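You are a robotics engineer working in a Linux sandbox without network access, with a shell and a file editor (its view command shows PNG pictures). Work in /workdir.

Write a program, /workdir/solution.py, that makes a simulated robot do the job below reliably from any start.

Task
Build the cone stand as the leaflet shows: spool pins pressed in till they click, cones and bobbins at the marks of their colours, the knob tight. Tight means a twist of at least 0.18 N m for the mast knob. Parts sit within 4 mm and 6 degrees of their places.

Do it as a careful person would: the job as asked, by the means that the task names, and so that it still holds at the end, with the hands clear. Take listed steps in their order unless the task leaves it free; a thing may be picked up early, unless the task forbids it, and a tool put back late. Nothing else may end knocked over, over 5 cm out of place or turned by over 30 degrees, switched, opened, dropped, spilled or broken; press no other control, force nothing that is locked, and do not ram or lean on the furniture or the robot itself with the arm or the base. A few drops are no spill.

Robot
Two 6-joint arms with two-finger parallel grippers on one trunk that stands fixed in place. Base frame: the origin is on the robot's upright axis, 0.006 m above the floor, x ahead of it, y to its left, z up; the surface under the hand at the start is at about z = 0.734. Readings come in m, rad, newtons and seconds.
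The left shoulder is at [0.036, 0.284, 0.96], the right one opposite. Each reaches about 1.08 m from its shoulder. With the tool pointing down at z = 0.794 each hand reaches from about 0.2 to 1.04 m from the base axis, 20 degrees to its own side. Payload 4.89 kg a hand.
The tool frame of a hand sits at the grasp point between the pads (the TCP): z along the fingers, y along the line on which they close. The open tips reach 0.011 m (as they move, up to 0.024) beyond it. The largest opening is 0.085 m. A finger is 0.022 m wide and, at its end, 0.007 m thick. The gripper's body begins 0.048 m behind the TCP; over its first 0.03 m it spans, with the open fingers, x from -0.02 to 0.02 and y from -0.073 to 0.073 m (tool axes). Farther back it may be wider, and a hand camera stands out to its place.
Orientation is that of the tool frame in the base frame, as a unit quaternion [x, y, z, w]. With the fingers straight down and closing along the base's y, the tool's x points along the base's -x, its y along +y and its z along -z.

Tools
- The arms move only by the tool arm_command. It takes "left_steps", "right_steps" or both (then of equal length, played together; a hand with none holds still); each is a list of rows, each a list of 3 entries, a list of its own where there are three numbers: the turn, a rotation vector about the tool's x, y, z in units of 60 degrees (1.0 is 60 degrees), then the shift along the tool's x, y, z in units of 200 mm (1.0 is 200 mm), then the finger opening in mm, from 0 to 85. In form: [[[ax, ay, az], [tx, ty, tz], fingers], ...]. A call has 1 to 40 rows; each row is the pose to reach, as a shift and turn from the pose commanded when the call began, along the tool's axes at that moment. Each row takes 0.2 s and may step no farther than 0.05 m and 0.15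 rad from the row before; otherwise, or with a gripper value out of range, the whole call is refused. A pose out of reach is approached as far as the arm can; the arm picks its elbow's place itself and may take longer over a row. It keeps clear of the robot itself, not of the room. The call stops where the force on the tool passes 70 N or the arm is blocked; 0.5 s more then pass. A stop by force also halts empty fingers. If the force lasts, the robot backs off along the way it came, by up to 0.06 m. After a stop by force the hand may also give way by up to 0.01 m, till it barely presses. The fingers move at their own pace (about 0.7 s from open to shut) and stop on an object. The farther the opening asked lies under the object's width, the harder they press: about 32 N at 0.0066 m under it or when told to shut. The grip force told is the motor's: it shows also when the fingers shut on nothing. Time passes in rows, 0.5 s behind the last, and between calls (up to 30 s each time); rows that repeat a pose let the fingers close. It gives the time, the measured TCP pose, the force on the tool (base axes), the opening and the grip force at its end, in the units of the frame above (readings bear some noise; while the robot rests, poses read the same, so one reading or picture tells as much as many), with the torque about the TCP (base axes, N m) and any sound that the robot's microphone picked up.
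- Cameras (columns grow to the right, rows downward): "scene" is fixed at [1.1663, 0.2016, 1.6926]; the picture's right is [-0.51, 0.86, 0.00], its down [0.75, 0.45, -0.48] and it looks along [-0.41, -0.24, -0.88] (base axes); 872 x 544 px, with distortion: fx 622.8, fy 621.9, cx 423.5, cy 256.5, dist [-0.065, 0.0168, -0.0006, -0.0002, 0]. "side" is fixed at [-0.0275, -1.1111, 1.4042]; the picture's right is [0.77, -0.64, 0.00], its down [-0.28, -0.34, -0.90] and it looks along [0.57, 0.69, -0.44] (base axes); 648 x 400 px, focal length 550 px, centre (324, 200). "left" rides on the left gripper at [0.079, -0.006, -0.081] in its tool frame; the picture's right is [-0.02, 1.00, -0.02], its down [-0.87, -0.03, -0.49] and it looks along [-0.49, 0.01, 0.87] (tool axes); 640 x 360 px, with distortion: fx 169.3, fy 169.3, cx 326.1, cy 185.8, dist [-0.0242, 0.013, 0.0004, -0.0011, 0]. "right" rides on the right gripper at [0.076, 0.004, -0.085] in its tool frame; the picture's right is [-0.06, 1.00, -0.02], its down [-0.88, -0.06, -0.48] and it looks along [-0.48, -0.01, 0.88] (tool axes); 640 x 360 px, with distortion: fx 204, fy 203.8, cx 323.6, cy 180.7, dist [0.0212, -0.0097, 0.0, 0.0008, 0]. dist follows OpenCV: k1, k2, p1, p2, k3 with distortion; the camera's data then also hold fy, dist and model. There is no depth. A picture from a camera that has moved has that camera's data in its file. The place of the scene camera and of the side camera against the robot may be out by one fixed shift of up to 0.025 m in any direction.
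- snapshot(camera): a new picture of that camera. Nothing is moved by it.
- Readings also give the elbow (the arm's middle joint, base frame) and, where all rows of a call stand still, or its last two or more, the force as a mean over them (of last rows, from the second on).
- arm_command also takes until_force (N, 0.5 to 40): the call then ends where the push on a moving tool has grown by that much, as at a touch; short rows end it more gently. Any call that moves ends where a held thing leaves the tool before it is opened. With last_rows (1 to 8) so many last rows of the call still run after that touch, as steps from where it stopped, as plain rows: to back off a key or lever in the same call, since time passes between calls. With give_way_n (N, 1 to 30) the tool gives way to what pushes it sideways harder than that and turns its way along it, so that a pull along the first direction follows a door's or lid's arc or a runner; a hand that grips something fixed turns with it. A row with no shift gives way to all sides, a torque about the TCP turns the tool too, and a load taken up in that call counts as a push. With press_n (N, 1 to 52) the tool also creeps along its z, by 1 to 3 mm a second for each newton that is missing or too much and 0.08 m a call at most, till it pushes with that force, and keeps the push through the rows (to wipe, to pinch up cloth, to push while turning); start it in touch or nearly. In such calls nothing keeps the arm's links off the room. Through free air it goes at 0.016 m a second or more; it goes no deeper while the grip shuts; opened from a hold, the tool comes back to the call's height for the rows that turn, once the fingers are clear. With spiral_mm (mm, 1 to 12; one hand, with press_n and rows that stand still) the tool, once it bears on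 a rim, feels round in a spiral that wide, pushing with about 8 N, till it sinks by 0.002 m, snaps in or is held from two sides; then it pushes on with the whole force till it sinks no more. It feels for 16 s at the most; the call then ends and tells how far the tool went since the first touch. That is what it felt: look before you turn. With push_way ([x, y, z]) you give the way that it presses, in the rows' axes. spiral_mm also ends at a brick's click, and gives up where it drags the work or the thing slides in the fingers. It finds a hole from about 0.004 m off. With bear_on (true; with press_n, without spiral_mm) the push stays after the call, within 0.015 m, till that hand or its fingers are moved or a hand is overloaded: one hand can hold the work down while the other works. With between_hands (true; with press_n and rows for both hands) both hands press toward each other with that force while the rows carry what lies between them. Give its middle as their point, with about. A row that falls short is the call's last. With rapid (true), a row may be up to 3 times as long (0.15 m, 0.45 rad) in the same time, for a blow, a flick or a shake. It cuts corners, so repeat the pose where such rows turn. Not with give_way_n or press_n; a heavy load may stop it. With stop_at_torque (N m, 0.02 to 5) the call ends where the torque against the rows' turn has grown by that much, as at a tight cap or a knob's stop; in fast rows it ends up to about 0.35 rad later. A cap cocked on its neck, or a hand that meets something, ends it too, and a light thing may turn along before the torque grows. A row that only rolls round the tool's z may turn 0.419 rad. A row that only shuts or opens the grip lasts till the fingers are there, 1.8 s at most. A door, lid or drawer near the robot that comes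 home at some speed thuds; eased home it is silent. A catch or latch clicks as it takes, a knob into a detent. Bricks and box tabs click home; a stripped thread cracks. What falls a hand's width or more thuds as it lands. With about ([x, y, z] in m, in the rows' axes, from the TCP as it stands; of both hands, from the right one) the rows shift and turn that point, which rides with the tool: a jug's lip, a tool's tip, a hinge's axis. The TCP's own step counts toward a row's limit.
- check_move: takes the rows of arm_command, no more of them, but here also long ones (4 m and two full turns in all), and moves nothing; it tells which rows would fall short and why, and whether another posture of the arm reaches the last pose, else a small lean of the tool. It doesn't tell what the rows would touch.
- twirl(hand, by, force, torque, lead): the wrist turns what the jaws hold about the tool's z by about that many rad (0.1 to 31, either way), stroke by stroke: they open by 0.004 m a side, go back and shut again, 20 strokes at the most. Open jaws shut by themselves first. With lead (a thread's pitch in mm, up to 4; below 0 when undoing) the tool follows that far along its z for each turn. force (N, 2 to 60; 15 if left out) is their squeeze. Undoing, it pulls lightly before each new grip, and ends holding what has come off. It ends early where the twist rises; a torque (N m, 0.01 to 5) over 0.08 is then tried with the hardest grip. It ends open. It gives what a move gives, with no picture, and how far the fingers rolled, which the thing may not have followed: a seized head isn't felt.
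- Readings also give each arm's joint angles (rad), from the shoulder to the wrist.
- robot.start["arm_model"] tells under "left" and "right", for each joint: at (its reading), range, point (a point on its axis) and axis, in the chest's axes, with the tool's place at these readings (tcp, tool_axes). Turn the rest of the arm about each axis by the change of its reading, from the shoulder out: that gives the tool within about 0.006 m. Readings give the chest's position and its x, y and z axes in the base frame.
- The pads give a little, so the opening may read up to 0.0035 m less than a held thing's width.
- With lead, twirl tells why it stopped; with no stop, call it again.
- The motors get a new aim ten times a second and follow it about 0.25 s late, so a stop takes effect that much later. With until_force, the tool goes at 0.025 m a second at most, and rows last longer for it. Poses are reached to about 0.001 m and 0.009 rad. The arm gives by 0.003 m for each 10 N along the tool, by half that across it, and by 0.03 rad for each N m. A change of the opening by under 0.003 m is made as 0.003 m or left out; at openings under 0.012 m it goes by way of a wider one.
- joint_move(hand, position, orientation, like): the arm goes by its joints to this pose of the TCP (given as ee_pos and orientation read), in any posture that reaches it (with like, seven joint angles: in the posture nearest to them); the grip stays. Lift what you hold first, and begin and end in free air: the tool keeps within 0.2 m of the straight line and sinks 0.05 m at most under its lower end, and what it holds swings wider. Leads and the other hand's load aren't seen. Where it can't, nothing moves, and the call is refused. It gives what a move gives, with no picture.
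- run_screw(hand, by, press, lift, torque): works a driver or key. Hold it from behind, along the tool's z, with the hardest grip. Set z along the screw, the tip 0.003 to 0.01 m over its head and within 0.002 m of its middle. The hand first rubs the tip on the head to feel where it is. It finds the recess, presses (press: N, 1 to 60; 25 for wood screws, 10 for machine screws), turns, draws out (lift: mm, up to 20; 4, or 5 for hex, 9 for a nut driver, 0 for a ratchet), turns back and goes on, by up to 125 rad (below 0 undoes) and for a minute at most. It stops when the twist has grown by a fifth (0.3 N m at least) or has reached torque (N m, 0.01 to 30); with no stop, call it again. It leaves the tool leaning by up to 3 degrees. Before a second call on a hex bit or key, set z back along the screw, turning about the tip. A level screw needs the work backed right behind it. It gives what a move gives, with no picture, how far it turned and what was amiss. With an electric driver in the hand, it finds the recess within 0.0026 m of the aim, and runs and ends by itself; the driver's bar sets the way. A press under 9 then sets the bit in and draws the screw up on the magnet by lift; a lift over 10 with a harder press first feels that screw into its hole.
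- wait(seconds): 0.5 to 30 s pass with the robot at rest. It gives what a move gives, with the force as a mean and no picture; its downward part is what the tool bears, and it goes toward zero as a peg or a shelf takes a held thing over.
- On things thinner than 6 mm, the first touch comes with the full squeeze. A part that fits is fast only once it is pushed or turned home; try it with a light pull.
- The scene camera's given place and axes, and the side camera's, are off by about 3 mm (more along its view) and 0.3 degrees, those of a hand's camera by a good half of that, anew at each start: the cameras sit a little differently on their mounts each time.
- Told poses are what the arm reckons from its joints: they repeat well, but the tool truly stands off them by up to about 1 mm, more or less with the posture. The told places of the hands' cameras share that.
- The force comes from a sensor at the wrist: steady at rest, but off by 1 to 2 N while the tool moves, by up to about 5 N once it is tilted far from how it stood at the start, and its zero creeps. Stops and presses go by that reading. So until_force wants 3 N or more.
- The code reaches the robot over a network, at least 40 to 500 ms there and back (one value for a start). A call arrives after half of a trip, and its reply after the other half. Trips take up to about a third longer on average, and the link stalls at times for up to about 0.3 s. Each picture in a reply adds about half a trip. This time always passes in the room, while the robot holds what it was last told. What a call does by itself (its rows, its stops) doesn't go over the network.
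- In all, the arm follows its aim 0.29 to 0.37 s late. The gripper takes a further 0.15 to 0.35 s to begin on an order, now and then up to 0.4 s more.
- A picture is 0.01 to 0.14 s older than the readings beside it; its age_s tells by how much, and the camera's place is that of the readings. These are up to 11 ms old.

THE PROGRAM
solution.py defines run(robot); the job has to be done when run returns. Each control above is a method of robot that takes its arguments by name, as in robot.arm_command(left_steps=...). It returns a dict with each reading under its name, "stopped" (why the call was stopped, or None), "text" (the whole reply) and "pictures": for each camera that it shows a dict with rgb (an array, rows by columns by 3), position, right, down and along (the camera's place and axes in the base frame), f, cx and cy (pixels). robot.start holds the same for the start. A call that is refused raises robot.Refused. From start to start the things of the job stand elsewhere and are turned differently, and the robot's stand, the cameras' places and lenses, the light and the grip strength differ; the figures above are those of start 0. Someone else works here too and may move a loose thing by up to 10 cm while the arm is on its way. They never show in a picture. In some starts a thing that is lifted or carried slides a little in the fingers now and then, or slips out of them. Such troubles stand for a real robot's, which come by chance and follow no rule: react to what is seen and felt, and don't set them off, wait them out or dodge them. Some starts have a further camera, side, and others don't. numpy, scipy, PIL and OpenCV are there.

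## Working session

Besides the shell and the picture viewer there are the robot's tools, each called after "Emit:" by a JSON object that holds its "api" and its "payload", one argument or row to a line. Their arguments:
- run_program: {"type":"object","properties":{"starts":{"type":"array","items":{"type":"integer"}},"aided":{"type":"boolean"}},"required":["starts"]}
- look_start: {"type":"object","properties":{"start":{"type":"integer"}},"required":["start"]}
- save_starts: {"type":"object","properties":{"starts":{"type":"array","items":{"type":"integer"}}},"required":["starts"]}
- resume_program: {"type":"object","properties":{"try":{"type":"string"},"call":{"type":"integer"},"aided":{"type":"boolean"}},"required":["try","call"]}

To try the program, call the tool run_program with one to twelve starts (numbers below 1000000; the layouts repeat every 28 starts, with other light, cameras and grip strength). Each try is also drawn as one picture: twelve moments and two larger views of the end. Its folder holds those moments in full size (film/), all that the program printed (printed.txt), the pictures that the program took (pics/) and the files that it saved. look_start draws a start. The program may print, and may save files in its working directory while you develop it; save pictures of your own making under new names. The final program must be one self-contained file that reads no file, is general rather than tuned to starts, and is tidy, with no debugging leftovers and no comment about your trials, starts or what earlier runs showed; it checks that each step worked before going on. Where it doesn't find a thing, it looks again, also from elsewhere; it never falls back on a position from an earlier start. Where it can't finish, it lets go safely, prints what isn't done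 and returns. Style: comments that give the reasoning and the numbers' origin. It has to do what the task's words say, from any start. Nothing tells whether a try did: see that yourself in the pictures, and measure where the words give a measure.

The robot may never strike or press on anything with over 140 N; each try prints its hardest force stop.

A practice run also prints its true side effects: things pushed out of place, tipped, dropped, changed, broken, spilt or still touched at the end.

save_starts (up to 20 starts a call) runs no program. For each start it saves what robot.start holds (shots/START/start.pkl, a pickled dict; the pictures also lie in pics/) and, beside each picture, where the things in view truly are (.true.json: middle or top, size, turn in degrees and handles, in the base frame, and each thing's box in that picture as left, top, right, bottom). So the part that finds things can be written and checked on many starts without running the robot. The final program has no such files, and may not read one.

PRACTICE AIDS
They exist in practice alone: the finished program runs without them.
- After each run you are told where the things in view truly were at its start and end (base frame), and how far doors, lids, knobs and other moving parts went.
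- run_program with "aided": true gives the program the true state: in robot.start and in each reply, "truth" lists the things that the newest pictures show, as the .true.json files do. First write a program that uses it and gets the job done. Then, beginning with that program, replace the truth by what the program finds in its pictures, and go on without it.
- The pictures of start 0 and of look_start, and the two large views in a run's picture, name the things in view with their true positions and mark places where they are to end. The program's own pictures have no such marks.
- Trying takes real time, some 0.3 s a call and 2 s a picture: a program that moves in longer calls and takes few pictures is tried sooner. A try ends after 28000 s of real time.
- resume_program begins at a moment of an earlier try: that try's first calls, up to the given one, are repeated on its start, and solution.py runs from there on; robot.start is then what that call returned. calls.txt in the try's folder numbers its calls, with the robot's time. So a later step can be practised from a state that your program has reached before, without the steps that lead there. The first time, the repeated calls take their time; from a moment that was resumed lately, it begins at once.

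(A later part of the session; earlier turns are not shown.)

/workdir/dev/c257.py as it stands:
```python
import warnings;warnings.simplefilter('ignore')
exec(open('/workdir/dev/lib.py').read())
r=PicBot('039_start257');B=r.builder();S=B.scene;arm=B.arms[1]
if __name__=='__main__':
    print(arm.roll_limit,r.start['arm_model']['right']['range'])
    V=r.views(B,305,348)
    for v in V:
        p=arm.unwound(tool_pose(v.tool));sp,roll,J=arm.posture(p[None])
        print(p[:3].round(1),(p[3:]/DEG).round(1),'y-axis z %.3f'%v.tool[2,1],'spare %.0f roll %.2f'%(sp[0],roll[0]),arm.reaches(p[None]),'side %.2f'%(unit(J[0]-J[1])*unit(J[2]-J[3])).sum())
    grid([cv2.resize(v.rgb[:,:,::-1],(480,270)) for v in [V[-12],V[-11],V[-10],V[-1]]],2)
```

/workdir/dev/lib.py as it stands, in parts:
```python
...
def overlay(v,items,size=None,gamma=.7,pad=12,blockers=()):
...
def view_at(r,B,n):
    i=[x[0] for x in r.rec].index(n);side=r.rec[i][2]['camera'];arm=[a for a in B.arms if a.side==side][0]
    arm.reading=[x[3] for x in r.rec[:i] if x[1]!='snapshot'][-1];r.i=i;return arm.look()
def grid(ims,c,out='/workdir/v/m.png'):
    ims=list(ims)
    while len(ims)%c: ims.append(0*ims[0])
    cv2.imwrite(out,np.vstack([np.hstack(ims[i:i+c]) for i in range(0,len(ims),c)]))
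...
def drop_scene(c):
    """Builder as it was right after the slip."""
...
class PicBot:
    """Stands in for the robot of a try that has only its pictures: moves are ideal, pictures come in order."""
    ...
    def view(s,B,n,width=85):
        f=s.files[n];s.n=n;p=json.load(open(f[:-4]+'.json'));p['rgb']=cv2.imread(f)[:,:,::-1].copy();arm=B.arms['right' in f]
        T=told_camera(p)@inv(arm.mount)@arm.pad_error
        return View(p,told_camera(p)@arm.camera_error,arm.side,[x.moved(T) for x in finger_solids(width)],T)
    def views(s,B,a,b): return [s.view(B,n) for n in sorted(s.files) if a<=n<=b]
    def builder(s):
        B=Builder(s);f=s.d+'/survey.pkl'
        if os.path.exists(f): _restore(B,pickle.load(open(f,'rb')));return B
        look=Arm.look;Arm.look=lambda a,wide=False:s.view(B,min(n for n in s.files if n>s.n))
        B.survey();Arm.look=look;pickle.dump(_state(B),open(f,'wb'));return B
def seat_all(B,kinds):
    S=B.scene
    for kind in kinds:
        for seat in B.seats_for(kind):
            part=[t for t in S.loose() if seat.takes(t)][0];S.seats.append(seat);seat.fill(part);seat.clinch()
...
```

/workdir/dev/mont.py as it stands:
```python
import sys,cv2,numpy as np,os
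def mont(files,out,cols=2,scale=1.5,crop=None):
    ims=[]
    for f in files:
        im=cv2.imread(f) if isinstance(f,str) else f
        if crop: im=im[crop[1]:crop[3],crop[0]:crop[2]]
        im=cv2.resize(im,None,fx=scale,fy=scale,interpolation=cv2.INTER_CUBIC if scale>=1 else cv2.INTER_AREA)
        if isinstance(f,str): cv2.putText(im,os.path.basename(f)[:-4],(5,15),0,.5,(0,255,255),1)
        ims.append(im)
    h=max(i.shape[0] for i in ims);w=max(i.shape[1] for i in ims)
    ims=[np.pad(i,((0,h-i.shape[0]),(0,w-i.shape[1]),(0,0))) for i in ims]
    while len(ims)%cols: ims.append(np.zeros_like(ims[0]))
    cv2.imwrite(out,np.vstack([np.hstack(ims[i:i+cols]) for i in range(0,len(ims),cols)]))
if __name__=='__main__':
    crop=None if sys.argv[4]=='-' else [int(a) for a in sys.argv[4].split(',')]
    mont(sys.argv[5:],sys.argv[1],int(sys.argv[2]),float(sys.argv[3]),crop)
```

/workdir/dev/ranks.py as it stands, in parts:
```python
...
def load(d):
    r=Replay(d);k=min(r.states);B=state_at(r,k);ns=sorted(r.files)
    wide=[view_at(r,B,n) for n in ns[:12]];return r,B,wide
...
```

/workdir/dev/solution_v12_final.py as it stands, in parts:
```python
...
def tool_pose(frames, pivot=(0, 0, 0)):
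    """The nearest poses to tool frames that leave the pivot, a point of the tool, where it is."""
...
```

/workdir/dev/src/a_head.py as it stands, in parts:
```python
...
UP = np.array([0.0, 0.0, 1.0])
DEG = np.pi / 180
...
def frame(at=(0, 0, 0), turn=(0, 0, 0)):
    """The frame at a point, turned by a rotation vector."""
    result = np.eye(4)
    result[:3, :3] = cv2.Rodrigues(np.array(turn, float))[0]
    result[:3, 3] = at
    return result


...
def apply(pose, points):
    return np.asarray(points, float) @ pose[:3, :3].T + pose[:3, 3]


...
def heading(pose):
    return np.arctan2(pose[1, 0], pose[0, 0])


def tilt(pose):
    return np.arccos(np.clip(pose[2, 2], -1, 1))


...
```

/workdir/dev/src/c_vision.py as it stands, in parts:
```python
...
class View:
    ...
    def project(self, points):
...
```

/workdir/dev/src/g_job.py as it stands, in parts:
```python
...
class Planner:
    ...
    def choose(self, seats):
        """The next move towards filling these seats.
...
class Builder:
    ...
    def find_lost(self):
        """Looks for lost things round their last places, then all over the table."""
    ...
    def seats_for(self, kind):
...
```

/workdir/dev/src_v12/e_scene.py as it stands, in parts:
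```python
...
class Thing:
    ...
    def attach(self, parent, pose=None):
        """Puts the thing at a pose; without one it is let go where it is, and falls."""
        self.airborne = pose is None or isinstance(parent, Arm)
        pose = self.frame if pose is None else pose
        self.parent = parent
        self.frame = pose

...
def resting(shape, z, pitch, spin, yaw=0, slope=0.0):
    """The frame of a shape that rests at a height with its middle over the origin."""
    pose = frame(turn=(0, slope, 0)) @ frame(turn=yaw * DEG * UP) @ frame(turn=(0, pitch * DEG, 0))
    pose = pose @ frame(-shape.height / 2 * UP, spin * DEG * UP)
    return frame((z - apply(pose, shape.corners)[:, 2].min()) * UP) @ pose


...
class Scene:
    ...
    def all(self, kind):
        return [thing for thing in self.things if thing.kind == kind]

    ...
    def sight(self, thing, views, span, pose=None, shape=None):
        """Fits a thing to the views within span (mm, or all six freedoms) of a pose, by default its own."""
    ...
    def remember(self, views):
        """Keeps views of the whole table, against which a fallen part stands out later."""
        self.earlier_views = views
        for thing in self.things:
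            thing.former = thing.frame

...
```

View /workdir/v/m.png

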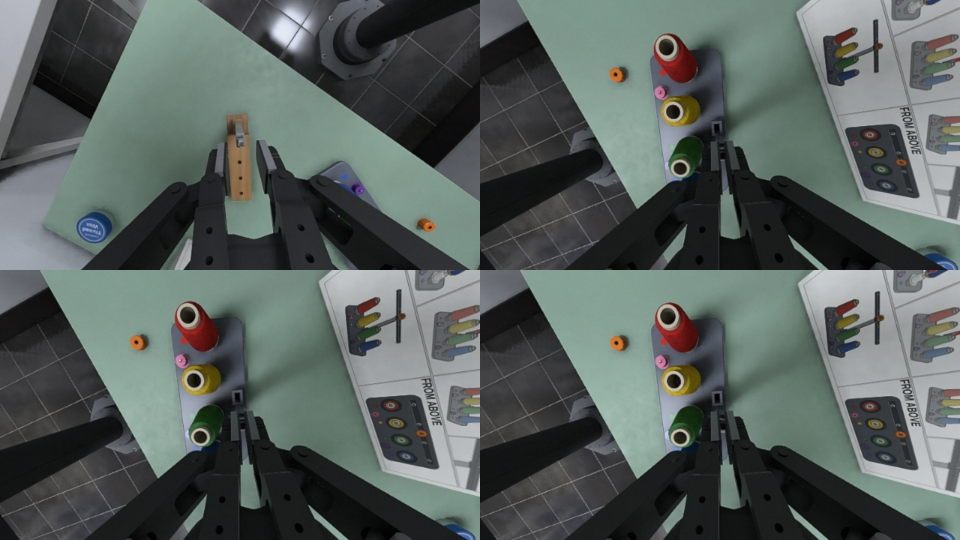

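```bash
cd /workdir && sed -n 45,84p dev/src/a_head.py; sed -n 1,58p dev/src/d_body.py; sed -n 138,200p dev/src/b_shapes.py
```

```text
    result = np.eye(4)
    result[:3, :3] = cv2.Rodrigues(np.array(turn, float))[0]
    result[:3, 3] = at
    return result


def zoom(scale):
    return np.diag([scale, scale, scale, 1.0])


def apply(pose, points):
    return np.asarray(points, float) @ pose[:3, :3].T + pose[:3, 3]


def unit(vectors):
    return vectors / (norm(vectors, axis=-1, keepdims=True) + 1e-12)


def wrap(angle, period=2 * np.pi):
    return (angle + period / 2) % period - period / 2


def heading(pose):
    return np.arctan2(pose[1, 0], pose[0, 0])


def tilt(pose):
    return np.arccos(np.clip(pose[2, 2], -1, 1))


def circle(radius, z, at=(0, 0), count=24):
    angle = np.arange(count) * 2 * np.pi / count
    return np.c_[at[0] + radius * np.cos(angle), at[1] + radius * np.sin(angle), np.full(count, z)]


def oblong(half_x, half_y, z, at=(0, 0)):
    return np.array([(at[0] + i * half_x, at[1] + j * half_y, z)
                     for i, j in ((1, 1), (-1, 1), (-1, -1), (1, -1))], float)


# ---------------------------------------------------------------- the robot's body
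# A hand's pose is the row (x, y, z, yaw, lean). The fingers always close along a level line.
# At yaw 0 and lean 0 they point down, with the camera on the robot's side; a lean tips them
# about the closing line towards the yaw's direction.

def tool_axes(poses):
    yaw, lean = poses[..., 3], poses[..., 4, None]
    ahead = np.stack([np.cos(yaw), np.sin(yaw), 0 * yaw], -1)
    return np.stack([-np.cos(lean) * ahead - np.sin(lean) * UP, np.cross(UP, ahead),
                     np.sin(lean) * ahead - np.cos(lean) * UP], -1)


def tool_frame(pose):
    result = frame(pose[:3])
    result[:3, :3] = tool_axes(pose)
    return result


def tool_pose(frames, pivot=(0, 0, 0)):
    """The nearest poses to tool frames that leave the pivot, a point of the tool, where it is."""
    yaw = np.arctan2(-frames[..., 0, 1], frames[..., 1, 1])
    lean = np.arctan2(frames[..., 0, 2] * np.cos(yaw) + frames[..., 1, 2] * np.sin(yaw), -frames[..., 2, 2])
    poses = np.concatenate([frames[..., :3, 3], np.stack([yaw, lean], -1)], -1)
    poses[..., :3] += (frames[..., :3, :3] - tool_axes(poses)) @ np.array(pivot, float)
    return poses


def shifted(pose, by):
    return pose + np.r_[by, 0, 0]


def raised(pose, by):
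    return shifted(pose, by * UP)


def carried(poses, points):
    """Points of the tool in the base frame, as (pose, point, 3)."""
    return points @ np.swapaxes(tool_axes(poses), 1, 2) + poses[:, None, :3]


def tip_length(opening):
    """How far the tips reach beyond the TCP: 11 mm when open, 24 mm when shut, on 57 mm links."""
    return 24.3 - 57.15 + np.sqrt(57.15 ** 2 - (opening / 2 - 5.2) ** 2)


def finger_solids(opening, tip=None):
    """The two pads, the two linkages and the palm, as outlined in the scene camera's pictures."""
    y, tip, shut = opening / 2, tip or tip_length(opening), 1 - opening / 85

    def prism(half_x, side, outline):
        return Solid([(x, side * across, z) for across, z in outline for x in (-half_x, half_x)])

    pad = [(y, tip), (y + 7.5, tip), (y + 14, tip - 20), (y + 14, tip - 38), (y, tip - 38)]
    links = [(y + 1, tip - 38), (y + 14, tip - 38), (y + 32, tip - 46), (68 - 7 * shut, 27 * shut - 92),
             (30, -90), (6, -78), (y + 1, tip - 46)]
    palm = [oblong(20, 18, -63), oblong(20, 42, -80), circle(38, -95, count=12), circle(38, -142, count=12)]
    return [prism(11, 1, pad), prism(11, -1, pad), prism(19.5, 1, links), prism(19.5, -1, links), Solid(np.vstack(palm))]

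        foot.drum((16, PLATE_TOP), (16, BOSS_TOP), boss).ring(16, PLATE_TOP, boss).ring(16, BOSS_TOP, boss)
        foot.ring(4.3, BOSS_TOP, boss).ring(7, 14.3, dot)
    for peg in PEGS:
        foot.drum((2.5, PLATE_TOP), (2.5, 35), peg).ring(10.8, 14.3, peg).ring(14, 14.3, peg)
    return foot.block(14.3, 10.3, PLATE_TOP, SOCKET_TOP, SOCKET).loop(oblong(9.3, 5.3, SOCKET_TOP, SOCKET))


def bar_shape(scale):
    # Long straight edges are found all over the room, so the hub and the white eyelets get most of the points.
    bar = Shape(scale, 10).block(135, 7, 0, 12)
    bar.spacing = 2
    bar.block(12.25, 9.75, 0, 12).loop(oblong(6.25, 3.9, 12))
    for x, _ in BOSSES:
        bar.ring(5, 13, (x, 0)).ring(2.4, 13, (x, 0))
        bar.mark(circle(3.5, 13, (x, 0), 6), tone=1).mark((x - 12, 0, 12), (x + 12, 0, 12), tone=-1)
    return bar.line((135, -7, 12), (135, 7, 12)).line((-135, -7, 12), (-135, 7, 12))


def wheel_shape(scale, radius, height):
    wheel = Shape(scale, 2).drum((radius - 0.2, 0), (radius - 0.2, height))
    wheel.ring(radius, 0.5).ring(radius, height).ring(3, height)
    wheel.mark(circle(radius - 4.5, 0), paint=1).mark(circle(radius - 4.5, height), paint=1)
    return wheel.mark(circle(radius + 12, height), paint=-0.5)


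def pin_shape(scale):
    pin = Shape(scale, 2).drum((3.9, 2), (3.9, 73)).drum((2, 0), (3.9, 2)).drum((3.9, 73), (2, 75))
    return pin.ring(3.4, 1).ring(3.4, 74)


def holder_shape(scale):
    holder = Shape(scale).drum((26, 0), (26, 4)).drum((17.5, 4), (14.8, 32)).drum((14.8, 32), (12, 35))
    for z in (0, 35):
        holder.ring(4.4, z).mark(circle(9, z), tone=1).mark(circle(1.5, z, count=6), tone=-1)
    return holder.ring(26, 4).ring(17.5, 4).ring(12.5, 35).ring(25.3, 0)


def cone_shape(scale):
    cone = Shape(scale).drum((22, 0), (21, 10)).drum((28.2, 10), (20.7, 88)).drum((14, 88), (13, 100))
    cone.ring(28.2, 10).ring(20.7, 88).ring(13, 100).ring(9.3, 100)
    return cone.mark(circle(22.6, 70), circle(18, 88), paint=1)


def mast_shape(scale):
    mast = Shape(scale, 4).block(9, 5, 0, MAST_SHOULDER)
    mast.spacing = 1.5
    return mast.block(6, 3.75, MAST_SHOULDER, 175.5).drum((2.6, 175.5), (2.6, 190)).ring(2.3, 190)


def rack_shape(scale):
    rack = Shape(scale, 5).block(82.5, 25, 0, 24.5, (22.5, 0)).block(22.5, 25, 0, 4, (-82.5, 0))
    rack.block(14.6, 10.8, 4, 29, RACK_MAST)
    rack.mark(oblong(17, 19, 4, RACK_MAST), paint=0.5)
    return rack.mark(*[oblong(x, 16, 24.5, (22.5, 0)) for x in (15, 45, 75)], paint=1)


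def cradle_shape(scale, upturned):
    plate, ridge = ((10, 14), (0, 10)) if upturned else ((0, 4), (4, 14))
    cradle = Shape(scale, 5).block(90, 25, *plate).block(5, 25, *ridge, (-70, 0)).block(5, 25, *ridge, (70, 0))
    return cradle.mark(*[oblong(x, 16, plate[1]) for x in (15, 45, 84)], paint=1)


def leaflet_shape():
```

```bash
cd /workdir && cat > dev/c257b.py <<'E'
exec(open('/workdir/dev/c257.py').read().split("if __name__")[0])
V=r.views(B,305,348);m=S.all('mast')[0]
print(S.scale,S.table,m.frame[:3,3],m.parent,heading(m.frame)/DEG)
def crop(v,x0,y0,w=120,h=120): return cv2.resize((255*(v.rgb[y0:y0+h,x0:x0+w,::-1]/255)**.6).astype(np.uint8),(420,420),interpolation=cv2.INTER_CUBIC)
grid([crop(V[-12],260,130),crop(V[-11],260,140),crop(V[-1],260,140)],3)
E
python dev/c257b.py
cat > solution.py <<'E'
def run(robot):
    o = robot.snapshot(camera="scene")
    print([t for t in o["truth"] if "mast" in t["name"] or "foot" in t["name"]])
    print({k: v for k, v in o.items() if k.startswith("right")})
    o = robot.snapshot(camera="side")
    print([t for t in o["truth"] if "mast" in t["name"]])
E
```

```text
0.9601441862219893 741.9836980736076 [ 793.17 -376.3   746.97] rack 38.22448398869917
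```

View /workdir/v/m.png

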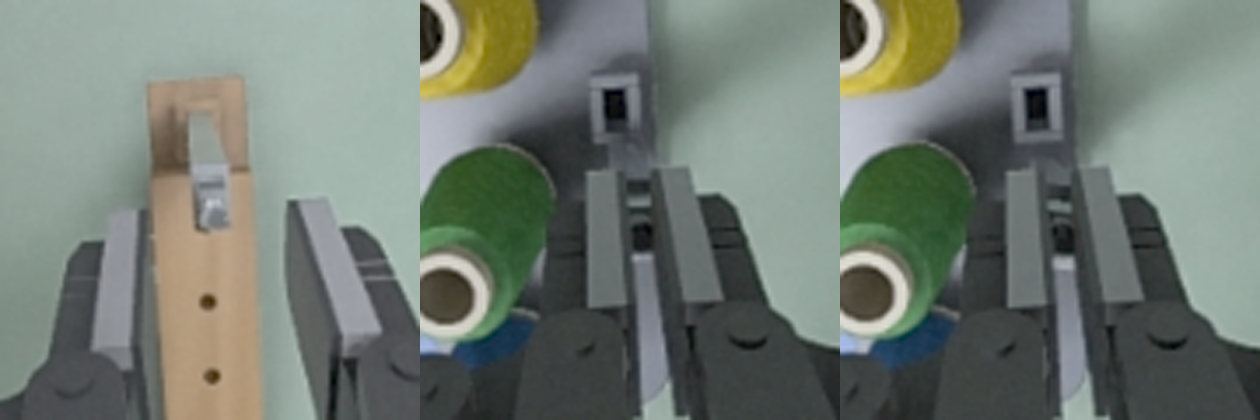

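Emit:
{"api": "resume_program", "payload": {
  "try": "039_start257",
  "call": 281,
  "aided": true
}}

```text
start 257: the program ran to its end; ended at 675 s after 2 calls; force stops 0; side effects: wj mast is still touched; picture: runs/041_start257/film.png
truly, at the start (base frame, m): cone stand foot middle [0.831, -0.01, 0.764], turned -108.0 degrees; cone holder middle [0.683, -0.166, 0.759], turned -79.0 degrees; thread cone middle [0.77, 0.2, 0.791], turned 150.0 degrees; cone holder middle [0.991, -0.264, 0.759], turned -22.0 degrees; thread cone middle [0.898, 0.273, 0.791], turned -81.0 degrees; cone holder middle [0.979, -0.095, 0.759], turned -114.0 degrees; thread cone middle [0.672, 0.259, 0.791], turned -79.0 degrees; cone holder middle [0.712, -0.304, 0.759], turned 128.0 degrees; thread cone middle [0.827, 0.281, 0.791], turned -72.0 degrees; wound bobbin middle [0.703, 0.002, 0.748], turned 53.0 degrees; wound bobbin middle [0.701, 0.046, 0.748], turned 16.0 degrees; guide mast middle [0.794, -0.376, 0.839], turned 38.0 degrees; thread guide bar middle [0.905, 0.436, 0.75], turned -16.0 degrees; spool pin middle [0.92, -0.277, 0.783], turned 153.0 degrees; spool pin middle [0.89, -0.301, 0.783], turned -121.0 degrees; spool pin middle [0.86, -0.324, 0.783], turned -128.0 degrees
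truly, at the end (base frame, m): cone stand foot middle [0.831, -0.01, 0.764], turned -108.0 degrees; cone holder middle [0.84, 0.026, 0.788], turned -22.0 degrees; thread cone middle [0.864, 0.097, 0.823], turned -168.0 degrees; cone holder middle [0.794, -0.116, 0.788], turned -25.0 degrees; thread cone middle [0.84, 0.026, 0.823], turned -98.0 degrees; cone holder middle [0.817, -0.045, 0.788], turned -86.0 degrees; thread cone middle [0.817, -0.045, 0.823], turned 23.0 degrees; cone holder middle [0.865, 0.097, 0.788], turned -25.0 degrees; thread cone middle [0.794, -0.116, 0.823], turned 29.0 degrees; wound bobbin middle [0.805, 0.078, 0.762], turned 65.0 degrees; wound bobbin middle [0.758, -0.065, 0.762], turned -2.0 degrees; guide mast middle [0.876, -0.04, 0.847], turned -109.0 degrees; thread guide bar middle [0.905, 0.436, 0.75], turned -16.0 degrees; spool pin middle [0.794, -0.116, 0.792], turned 157.0 degrees; spool pin middle [0.865, 0.098, 0.792], turned -177.0 degrees; spool pin middle [0.817, -0.045, 0.792], turned -110.0 degrees
[{'name': 'cone stand foot', 'centre': [0.831, -0.01, 0.764], 'size': [0.299, 0.14, 0.042], 'yaw': -108.0, 'tilt': 0, 'foot_top_z': [0.742, 0.785]}, {'name': 'guide mast', 'centre': [0.876, -0.04, 0.847], 'size': [0.017, 0.01, 0.183], 'yaw': -109.0, 'tilt': 8, 'foot_top_z': [0.756, 0.939]}]
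{}
[{'name': 'guide mast', 'centre': [0.876, -0.04, 0.847], 'size': [0.017, 0.01, 0.183], 'yaw': -109.0, 'tilt': 8, 'foot_top_z': [0.756, 0.939]}]
```

```bash
cd /workdir && cp dev/solution_v12_final.py solution.py
cat > dev/cbar.py <<'E'
import warnings;warnings.simplefilter('ignore')
exec(open('/workdir/dev/lib.py').read())
if __name__=='__main__':
    r=PicBot('039_start'+sys.argv[1]);B=r.builder();ns=sorted(r.files)
    out=[]
    for n in ns[50:]:
        v=r.view(B,n);p=tool_pose(v.tool);out.append('%d%s(%d,%d,%d,%d,%d)'%(n,v.side[0],*p[:3],*(p[3:]/DEG)) if abs(p[2]-1020)>3 else '%d*'%n)
    print(*out)
E
(python dev/cbar.py 258 > /tmp/a258 &  python dev/cbar.py 262 > /tmp/a262; wait); cat /tmp/a258 /tmp/a262
```

```text
208r(842,-92,892,107,-29) 212r(841,-93,857,107,-29) 216r(764,100,889,29,0) 221r(793,-334,942,3,0) 226r(792,-335,925,2,0) 228r(669,65,888,44,0) 233r(809,-257,942,47,0) 238r(808,-256,924,48,0) 240r(672,-26,890,29,0) 245r(826,-178,941,47,0) 250r(825,-179,925,48,0) 253r(872,64,891,-120,-18) 259r(841,-97,944,107,-18) 264r(842,-96,927,107,-17) 268* 270* 272* 274* 276* 278* 283* 285* 287* 289* 291* 293* 295r(945,-560,993,-8,11) 301r(872,-229,965,-12,12) 305r(871,-229,1001,-12,11) 311l(879,298,802,-19,0) 316l(773,69,789,0,0) 325r(774,69,802,0,0) 333r(769,-17,932,29,-16) 335r(805,-32,935,99,8) 337r(771,21,934,-40,8) 342* 344* 346* 349* 351* 354* 356* 362l(785,28,809,12,24) 369l(775,35,942,-28,-15) 371l(770,7,945,41,8) 373l(791,62,946,-98,7) 375* 377* 379* 382* 384* 387* 389* 394l(784,32,809,13,24) 401l(776,37,942,-27,-15) 403l(769,11,946,42,8) 405l(791,65,946,-97,7) 407* 409* 411* 413* 415* 419* 421* 425l(800,53,805,13,24) 429l(789,58,938,-26,-15) 431l(786,30,942,43,7) 433l(805,85,942,-95,7) 435* 437* 439* 441* 443* 447* 449* 454l(799,52,804,13,24) 457l(789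,59,937,-26,-15) 459l(786,29,942,43,7) 461l(804,86,942,-96,7) 463* 465* 467* 469* 471* 474* 476* 479r(747,15,937,32,-15) 481r(813,20,940,102,7) 483r(777,73,940,-37,7) 487* 489* 491* 493* 495* 499* 501* 506l(762,49,824,10,19) 511l(777,40,946,-27,-16) 513l(746,26,950,42,7) 515l(767,81,951,-97,7) 517* 519* 521* 523* 526* 528* 530* 533r(727,7,811,13,31) 538r(756,-1,940,30,-16) 540r(801,-10,943,100,7) 542r(765,43,944,-38,7) 545* 547* 549* 551* 553* 556* 558* 563l(784,35,810,14,24) 570l(777,40,942,-27,-15) 572l(770,13,946,42,8) 574l(790,69,947,-97,8) 576* 578* 580* 582* 584* 587* 589* 593* 595* 597* 599* 601* 603* 606* 608* 610* 612* 614* 616* 618r(929,-489,1081,-11,75)
209r(823,-32,883,31,0) 213r(823,-32,852,31,0) 219l(955,123,887,-15,18) 224l(837,43,938,-13,18) 229l(837,44,921,-13,18) 235r(636,242,886,44,0) 242r(823,-31,936,46,0) 246r(823,-33,919,46,0) 251l(835,177,887,0,-11) 258l(837,170,930,-17,-16) 260l(820,149,935,52,8) 262l(828,206,936,-87,7) 264* 267* 269* 271* 273* 277* 279* 283l(835,176,885,0,-12) 289l(804,-104,938,106,-11) 293l(804,-105,921,106,-12) 299r(735,241,887,-105,-17) 307r(686,103,927,40,-16) 309r(758,132,933,109,8) 312r(722,167,932,-29,7) 317* 319* 321* 323* 325* 327* 330* 333r(741,195,887,29,12) 339r(785,-184,938,32,12) 343r(785,-185,921,31,12) 346* 348* 350* 353* 355* 357* 361* 363* 365* 368* 370* 372* 374r(865,-464,984,-31,6) 380r(865,-82,959,-13,5) 384r(866,-82,992,-13,6) 388l(907,324,815,-7,-3) 394l(671,110,791,29,0) 402r(675,111,802,29,-12) 409r(694,96,927,39,-16) 411r(700,69,933,109,7) 413r(666,105,932,-31,7) 419* 421* 423* 425* 427* 430* 432* 437l(686,77,805,17,32) 444l(737,50,940,-27,-15) 446l(676,55,945,41,7) 448l(695,110,945,-97,7) 450* 452* 454* 456* 458* 461* 464* 466r(741,104,807,16,40) 469r(696,90,934,38,-16) 471r(702,66,940,108,8) 473r(668,101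,940,-30,8) 478* 480* 482* 484* 486* 489* 491* 493r(694,90,933,39,-16) 496r(701,65,940,108,8) 498r(667,100,940,-31,7) 501* 503* 505* 507* 509* 512* 514* 518r(695,90,934,39,-15) 520r(702,65,940,108,8) 522r(667,100,940,-30,8) 526* 528* 530* 532* 534* 537* 539* 543l(688,75,807,17,33) 550l(737,51,939,-28,-15) 552l(674,55,944,41,8) 554l(694,111,943,-97,7) 556* 558* 560* 562* 564* 567* 569* 574l(640,50,811,18,-15) 577l(677,15,940,-32,-16) 579l(615,26,945,37,8) 581l(638,79,945,-102,7) 583* 585* 587* 589* 591* 594* 596* 601l(685,65,810,11,-16) 606l(724,34,939,-29,-16) 608l(662,40,943,40,8) 610l(682,95,944,-99,8) 612* 614* 616* 618* 620* 623* 625* 629l(715,103,821,14,-35) 632l(748,73,947,-26,-16) 634l(685,75,951,43,8) 636l(702,131,951,-95,8) 638* 640* 642* 644* 646* 648* 651* 655l(711,101,816,14,-35)
```

```bash
cd /workdir && cat > dev/cbar.py <<'E'
import warnings;warnings.simplefilter('ignore')
exec(open('/workdir/dev/lib.py').read())
CASES={'258':((268,293),(333,356),(774,69,802),362,(369,389)),'262':((346,372),(409,432),(690,90,802),437,(444,464))}
def barcase(k):
    r=PicBot('039_start'+k);B=r.builder();S=B.scene;e,s,at,g,s2=CASES[k]
    seat_all(B,['bobbin','pin','holder','cone','mast']);S.remember(r.views(B,*e));seat,=B.seats_for('bar');S.seats.append(seat)
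    t=S.all('bar')[0];t.attach(None,frame(at));t.lost=t.airborne=True
    V=r.views(B,*s);W=[min(S.earlier_views,key=lambda w:norm(w.eye-v.eye)) for v in V[3:]]
    return r,B,S,t,seat,V,W
if __name__=='__main__':
    k=sys.argv[1];r,B,S,t,seat,V,W=barcase(k);G=[];st=S.staleness
    S.staleness=lambda t,x,e:(G.append((x,st(t,x,e))),G[-1][1])[1]
    t0=time.process_time();S.find_lost(V,W,False);G.sort(key=lambda g:g[1]-g[0].merit);print('cpu',time.process_time()-t0,S.scale,S.table)
    for x,s in G[:14]: print('%.2f-%.2f'%(x.merit,s),apply(x.frame,6*UP).round(1),'tilt %.0f'%(tilt(x.frame)/DEG),x.frame[:3,0],x.frame[:3,2])
    pickle.dump([(x.merit,s,x.frame) for x,s in G],open('/tmp/bar%s.pkl'%k,'wb'))
    g=r.view(B,CASES[k][3],34)
    grid([overlay(v,[(t.shape,G[0][0].frame)],(600,340)) for v in V[:3]+[g]],2,'/workdir/v/b%s.png'%k)
E
grep -n "^def grid" -A3 dev/lib.py; (python dev/cbar.py 258 > /tmp/a258 2>&1 &  python dev/cbar.py 262 > /tmp/a262 2>&1; wait); cat /tmp/a258 /tmp/a262
```

```text
74:def grid(ims,c,out='/workdir/v/m.png'):
75-    ims=list(ims)
76-    while len(ims)%c: ims.append(0*ims[0])
77-    cv2.imwrite(out,np.vstack([np.hstack(ims[i:i+c]) for i in range(0,len(ims),c)]))
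cpu 177.253511887 1.0305345606222955 741.3735879928182
0.67-0.00 [791.   30.8 752.6] tilt 178 [-0.98 -0.22 -0.  ] [-0.    0.04 -1.  ]
0.66-0.00 [791.1  31.  753.4] tilt 178 [ 0.98  0.21 -0.02] [-0.02  0.03 -1.  ]
0.65-0.00 [792.9  30.1 745.1] tilt 175 [-0.98 -0.22 -0.01] [-0.01  0.08 -1.  ]
0.65-0.00 [791.2  31.  753.4] tilt 178 [-0.98 -0.21  0.03] [-0.03  0.02 -1.  ]
0.64-0.00 [790.9  31.2 753.7] tilt 177 [0.97 0.24 0.04] [ 0.03  0.03 -1.  ]
0.63-0.00 [813.   34.5 744. ] tilt 179 [-0.97 -0.22 -0.01] [ 0.01  0.01 -1.  ]
0.61-0.00 [811.4  37.4 753.3] tilt 176 [-0.98 -0.2   0.06] [-0.06 -0.01 -1.  ]
0.60-0.00 [810.2  37.  753.3] tilt 176 [ 0.98  0.2  -0.06] [-0.06 -0.01 -1.  ]
0.59-0.00 [791.1  30.9 752.6] tilt 176 [-0.98 -0.22 -0.  ] [-0.02  0.07 -1.  ]
0.59-0.00 [791.9  30.4 746. ] tilt 168 [-0.98 -0.22 -0.  ] [-0.04  0.21 -0.98]
0.59-0.00 [791.1  30.9 752.6] tilt 176 [0.98 0.22 0.  ] [-0.01  0.07 -1.  ]
0.59-0.00 [791.1  30.9 752.6] tilt 176 [0.98 0.22 0.  ] [-0.01  0.06 -1.  ]
0.59-0.00 [791.1  30.9 752.6] tilt 175 [0.98 0.22 0.  ] [-0.02  0.08 -1.  ]
0.59-0.00 [791.1  30.9 752.6] tilt 175 [-0.98 -0.22 -0.  ] [-0.02  0.08 -1.  ]
cpu 174.411952616 0.9957295410876781 740.6414221874458
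0.63-0.00 [694.2  80.  748.8] tilt 179 [-0.95 -0.3  -0.01] [ 0.02 -0.02 -1.  ]
0.63-0.00 [690.7  92.7 747.3] tilt 93 [-0.95 -0.3  -0.01] [-0.3   0.95 -0.04]
0.62-0.00 [691.9  84.2 754.5] tilt 177 [ 0.96  0.29 -0.04] [-0.05  0.02 -1.  ]
0.62-0.00 [691.8  84.2 754.3] tilt 177 [-0.96 -0.29  0.05] [-0.06  0.02 -1.  ]
0.62-0.00 [692.1  84.6 754.6] tilt 176 [-0.94 -0.33 -0.05] [ 0.03  0.06 -1.  ]
0.61-0.00 [692.6  84.6 754. ] tilt 176 [0.94 0.33 0.06] [ 0.04  0.06 -1.  ]
0.60-0.00 [699.   96.5 752.8] tilt 91 [-0.96 -0.29  0.06] [-0.29  0.96 -0.01]
0.58-0.00 [712.7  92.1 750.9] tilt 177 [-0.92 -0.39  0.04] [-0.03 -0.03 -1.  ]
0.58-0.00 [686.   92.5 752. ] tilt 90 [-0.94 -0.34 -0.05] [-0.34  0.94  0.  ]
0.57-0.00 [673.3  73.1 745.4] tilt 177 [-0.95 -0.31 -0.01] [ 0.02 -0.04 -1.  ]
0.57-0.00 [672.5  77.6 752.8] tilt 176 [ 0.96  0.29 -0.07] [-0.07 -0.01 -1.  ]
0.57-0.00 [673.   77.8 752.9] tilt 176 [-0.96 -0.28  0.07] [-0.07 -0.01 -1.  ]
0.57-0.00 [728.1 104.2 748.2] tilt 90 [-0.95 -0.31  0.01] [-0.31  0.95 -0.  ]
0.56-0.00 [673.3  77.9 753.2] tilt 176 [-0.94 -0.33 -0.06] [ 0.05  0.04 -1.  ]
```

View /workdir/v/b258.png

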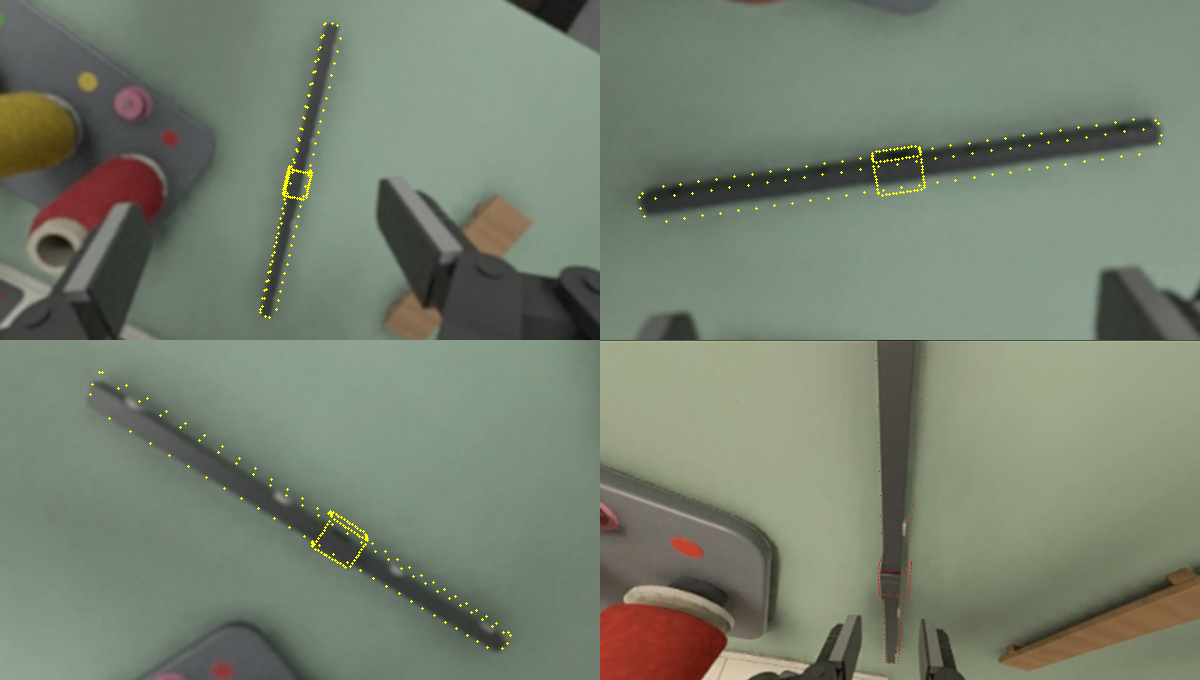

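```bash
cd /workdir; ls dev/x_*; cat > dev/cbar2.py <<'E'
exec(open('/workdir/dev/cbar.py').read().split("if __name__")[0])
TRUE={'258':((791,31,0),13),'262':((694,80,0),17.5)}
if __name__=='__main__':
  ims=[]
  for k in TRUE:
    r,B,S,t,seat,V,W=barcase(k)
    for flip in 0,180:
        P=frame(TRUE[k][0],(TRUE[k][1]+flip)*DEG*UP)@resting(t.shape,S.table,90,90,90);x=S.sight(t,V,2,P)
        print(k,flip,'%.2f'%x.merit,apply(x.frame,6*UP),x.frame[:3,2])
        t.attach(None,P);t.lost=False;S.failures=S.failures[:0]
        try: m=B.planner.choose([seat]);print('  ',m.cost,m.arm.side,m.pose,m.grip.width,m.seat.frame()[:3,3],m.seat.frame()[:3,0])
        except Setback as e: print('  ',e)
    ims+=[overlay(v,[(t.shape,frame(200*UP*0)@P)],(400,230)) for v in V[:3]] if k=='262' else []
  C=pickle.load(open('/tmp/drops.pkl','rb'))
  for i in 53,69,62:
    c=C[i];r,B,t=drop_scene(c)
    for n in c['close']:
        v=view_at(r,B,n);u=v.project(1e3*np.array(c['truth']['centre']))
        ims.append(cv2.resize(cv2.getRectSubPix(v.rgb[:,:,::-1].copy(),(200,115),tuple(map(float,u))),(400,230),interpolation=cv2.INTER_CUBIC))
  grid(ims,3)
E
timeout 550 python dev/cbar2.py
```

```text
dev/x_drop.py
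dev/x_mischief.py
dev/x_resume.py
dev/x_slant.py
dev/x_thumb.py
258 0 0.49 [791.66  28.2  750.9 ] [-0.22  0.98  0.01]
   4.855675573201204 left [787.16  30.11 768.86  -2.91  -0.28] 12.36641472746755 [653.37  -0.39 880.5 ] [-0. -0. -1.]
258 180 0.58 [791.56  29.39 750.67] [ 0.22 -0.98 -0.03]
   4.752513170117043 left [794.84  31.89 768.86   0.23  -0.28] 12.36641472746755 [653.37  -0.39 880.5 ] [-0. -0. -1.]
262 0 0.61 [693.18  81.15 749.9 ] [-0.3   0.95 -0.02]
   4.8622137073782925 left [690.24  78.82 768.13  -2.84  -0.28] 11.94875449305214 [626.17  38.83 875.06] [-0. -0. -1.]
262 180 0.57 [692.83  82.12 750.35] [ 0.31 -0.95 -0.01]
   4.764765032439135 left [697.76  81.18 768.13   0.31  -0.28] 11.94875449305214 [626.17  38.83 875.06] [-0. -0. -1.]
```

View /workdir/v/m.png

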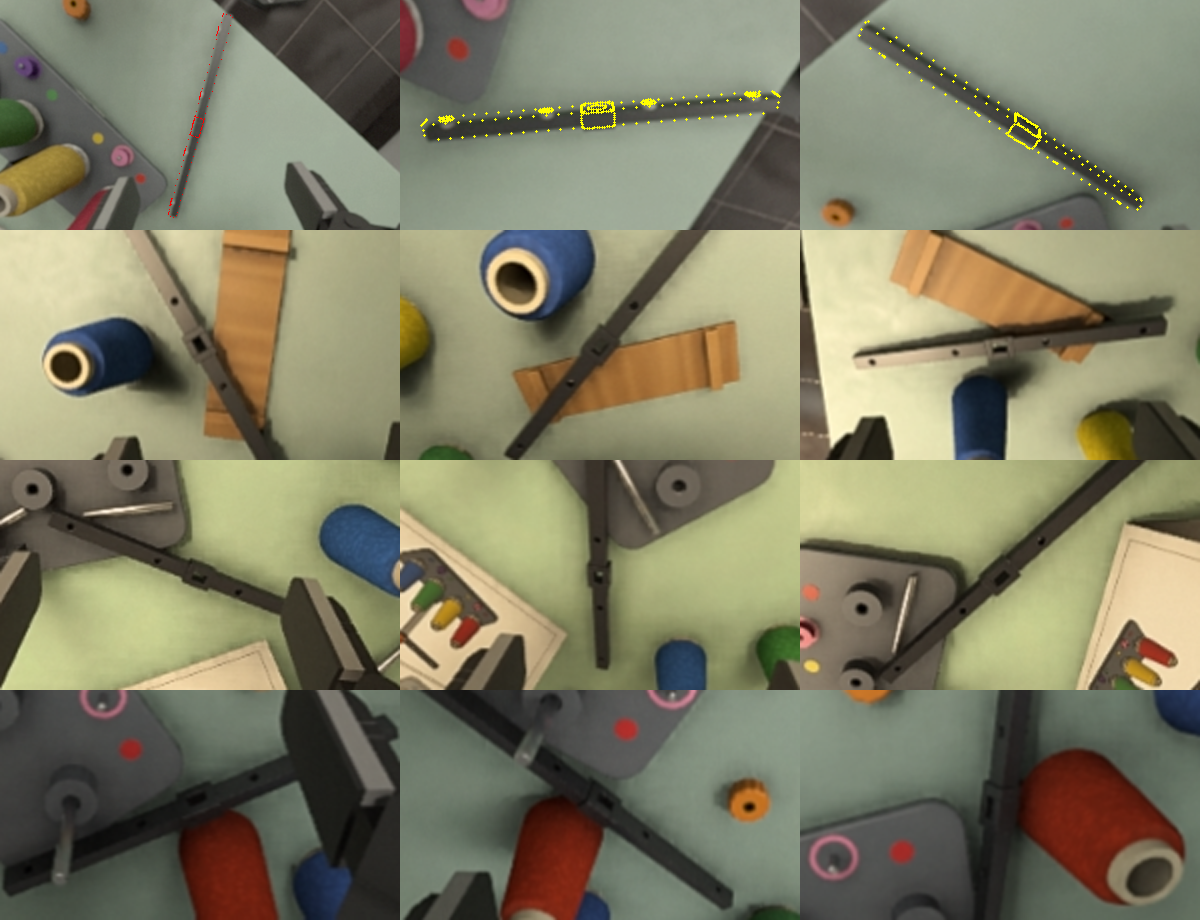

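```bash
cd /workdir && sed -n 1,128p dev/src/b_shapes.py | sed -n 40,128p; cat dev/x_resume.py dev/x_drop.py
```

```text
    """A thing's solids, its edges (rows of point and tangent) and its spots (point, tone, paint)."""

    def __init__(self, scale=1.0, spacing=3.0):
        self.scale, self.spacing = scale, spacing
        self.solids, self.drums = [], []
        self.lines = np.zeros((0, 6))
        self.spots = np.zeros((0, 5))

    def stroke(self, start, end):
        count = max(2, int(norm(end - start) / self.spacing))
        share = np.linspace(0, 1, count + 2)[1:-1, None]
        return np.c_[(start + share * (end - start)) * self.scale, np.tile(unit(end - start), (count, 1))]

    def line(self, start, end):
        self.lines = np.vstack([self.lines, self.stroke(np.array(start, float), np.array(end, float))])
        return self

    def loop(self, corners):
        for start, end in zip(corners, np.roll(corners, 1, axis=0)):
            self.line(start, end)
        return self

    def ring(self, radius, z, at=(0, 0)):
        count = max(10, int(2 * np.pi * radius / self.spacing))
        tangents = np.cross(UP, circle(1, 0, count=count))
        self.lines = np.vstack([self.lines, np.c_[circle(radius, z, at, count) * self.scale, tangents]])
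        return self

    def body(self, *corners):
        self.solids.append(Solid(np.vstack(corners) * self.scale))
        return self

    def drum(self, low, high, at=(0, 0)):
        """A round body between two (radius, z); its outline depends on the viewer."""
        self.drums.append((low, high, np.array(at, float)))
        return self.body(circle(*low, at), circle(*high, at))

    def block(self, half_x, half_y, bottom, top, at=(0, 0)):
        low, high = oblong(half_x, half_y, bottom, at), oblong(half_x, half_y, top, at)
        for start, end in zip(low, high):
            self.line(start, end)
        return self.loop(low).loop(high).body(low, high)

    def mark(self, *points, tone=0.0, paint=0.0):
        """Spots that are light (tone over 0) or dark, or that bear the thing's colour (paint over 0) or don't."""
        points = np.vstack(points) * self.scale
        self.spots = np.vstack([self.spots, np.c_[points, np.tile((tone, paint), (len(points), 1)) / len(points)]])
        return self

    def edges(self, eye):
        """The edges that the shape itself does not hide from an eye given in its own frame."""
        found = [self.lines]
        for (r0, z0), (r1, z1), at in self.drums:
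            away = eye / self.scale - (*at, z0)
            facing = (r0 + (r1 - r0) / (z1 - z0) * away[2]) / (norm(away[:2]) + 1e-9)
            if abs(facing) < 1:
                for angle in np.arctan2(away[1], away[0]) + np.arccos(facing) * np.array([-1, 1]):
                    out = np.array([np.cos(angle), np.sin(angle)])
                    found.append(self.stroke(np.r_[at + r0 * out, z0], np.r_[at + r1 * out, z1]))
        found = np.vstack(found)
        return found[~hidden(found[:, :3], eye, self.solids, -0.15)]

    @cached_property
    def corners(self):
        return np.vstack([solid.corners for solid in self.solids])

    @cached_property
    def surface(self):
        return skin(self.solids, 4)

    @cached_property
    def height(self):
        return self.corners[:, 2].max()

    @cached_property
    def radius(self):
        return norm(self.corners[:, :2], axis=1).max()


# The kit's nominal measures, taken from close-up pictures. All of its parts share one
# scale, which is measured on the foot. Each origin is the middle of the underside.
PLATE_TOP, BOSS_TOP, SOCKET_TOP = 14, 30, 44
BOSSES = [(78 * k, -2.5) for k in (-1.5, -0.5, 0.5, 1.5)]
DOTS = [(x, -47.5) for x, _ in BOSSES]
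PEGS = [(-78, -54.5), (78, -54.5)]
SOCKET = (0, 53.5)
MAST_SHOULDER = 165
RACK_PINS = [(47 + 40 * k - 82, 0, 5) for k in range(4)]
RACK_MAST = (-82, 0, 5)

_R = pickle.load(open('/workdir/dev/resume.pkl', 'rb'))
_limb = Limb.__init__
Limb.__init__ = lambda s, start, side: _limb(s, _R['start'], side)
def _build(b):
    now = b.arms[0].reading; _restore(b, _R['state'])
    for a in b.arms: a.reading = now if 'left_ee_pos' in now else a.reading
    for d in _R['views']:
        v = View.__new__(View); vars(v).update(d, hand=[Solid(c) for c in d['hand']]); b.scene.earlier_views.append(v)
    b.keep_at(b.advance, 11)
    b.keep_at(lambda: b.advance() and b.inspect(), 10)
Builder.build = _build

_P = dict(bobbin=.3, pin=.3, holder=.3, cone=.2, mast=.8, bar=.8, knob=.3)
_DROPPED = []; _DICE = []
_travel = Builder.travel
def _t(b, arm, goal):
    part = arm.held
    if not _DICE: _DICE.append(np.random.default_rng(int(abs(arm.mount).sum() * 1e6)))
    if part and part not in _DROPPED:
        _DROPPED.append(part)
        if _DICE[0].random() < _P[part.kind]:
            poses = route(Relief(b.scene), arm, goal); k = _DICE[0].integers(1, max(len(poses) - 2, 2))
            arm.move(poses[:k]); _log('DROP', part, 'row', k, len(poses), part.middle.round() - (0, 0, b.scene.table))
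            arm.held = None; arm.opening = min(arm.grip.opening + 16, 85); arm.move([*poses[k:k + 3], poses[min(k + 2, len(poses) - 1)]]); arm.lift(40); arm.held = part
            arm.fingers(0)
    return _travel(b, arm, goal)
Builder.travel = _t
_keep_at0 = Builder.keep_at; _keep_at = lambda *a: _keep_at0(_B[0], *a)
def _k(step, tries):
    b = _B[0]
    if getattr(step, '__name__', '') != 'advance': return _keep_at(step, tries)
    bad = 0
    for _ in range(40):
        try:
            if step(): return
            bad = 0
        except Setback as e:
            bad += 3 if 'to be seen' in str(e) else 1
            if bad > 6 and not any(a.held for a in b.arms):
                bad = 0; S = b.scene; gone = [t for t in S.things if t.lost and t.kind in ENTRIES] or [b.move.part]
                _log('GIVEUP', *gone); print('GIVEUP', *gone)
                for t in gone:
                    if t.kind in ('mast', 'knob'): raise
                    S.things.remove(t)
                    for s in [s for s in S.seats if not s.part and s.takes(t)][:1]: S.seats.remove(s)
Builder.keep_at = staticmethod(_k)
def _play(b):
    S = b.scene; bar = [s.part for s in S.seats if s.kind == 'bar' and s.part]
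    for bar in bar:
        P = S.foot.frame @ frame(S.scale * np.r_[SOCKET, PLATE_TOP + MAST_SHOULDER + 2])
        start, end = apply(P, [(-110, -38, 0), (-110, 12, 0)])
        arm, home = thumb_pose(Relief(S, [bar]), b.arms, start)
        b.travel(arm, raised(home, 50)); arm.fingers(0); arm.feel([], home, 5, 4)
        arm.feel([], shifted(home, end - start), 3.5, 1.5); arm.fingers(0); arm.lift(50); arm.fingers(60); v = arm.look()
        x = S.sight(bar, [v], (1, 1, 1, .08, .01, .01)); x = S.sight(bar, [v], (1, 1, 1, .02, .01, .01), x.frame)
        _log('PLAY %.1f m%.2f' % (heading(inv(bar.frame) @ x.frame) / DEG, x.merit))
    return True
Builder.tighten = _play
```

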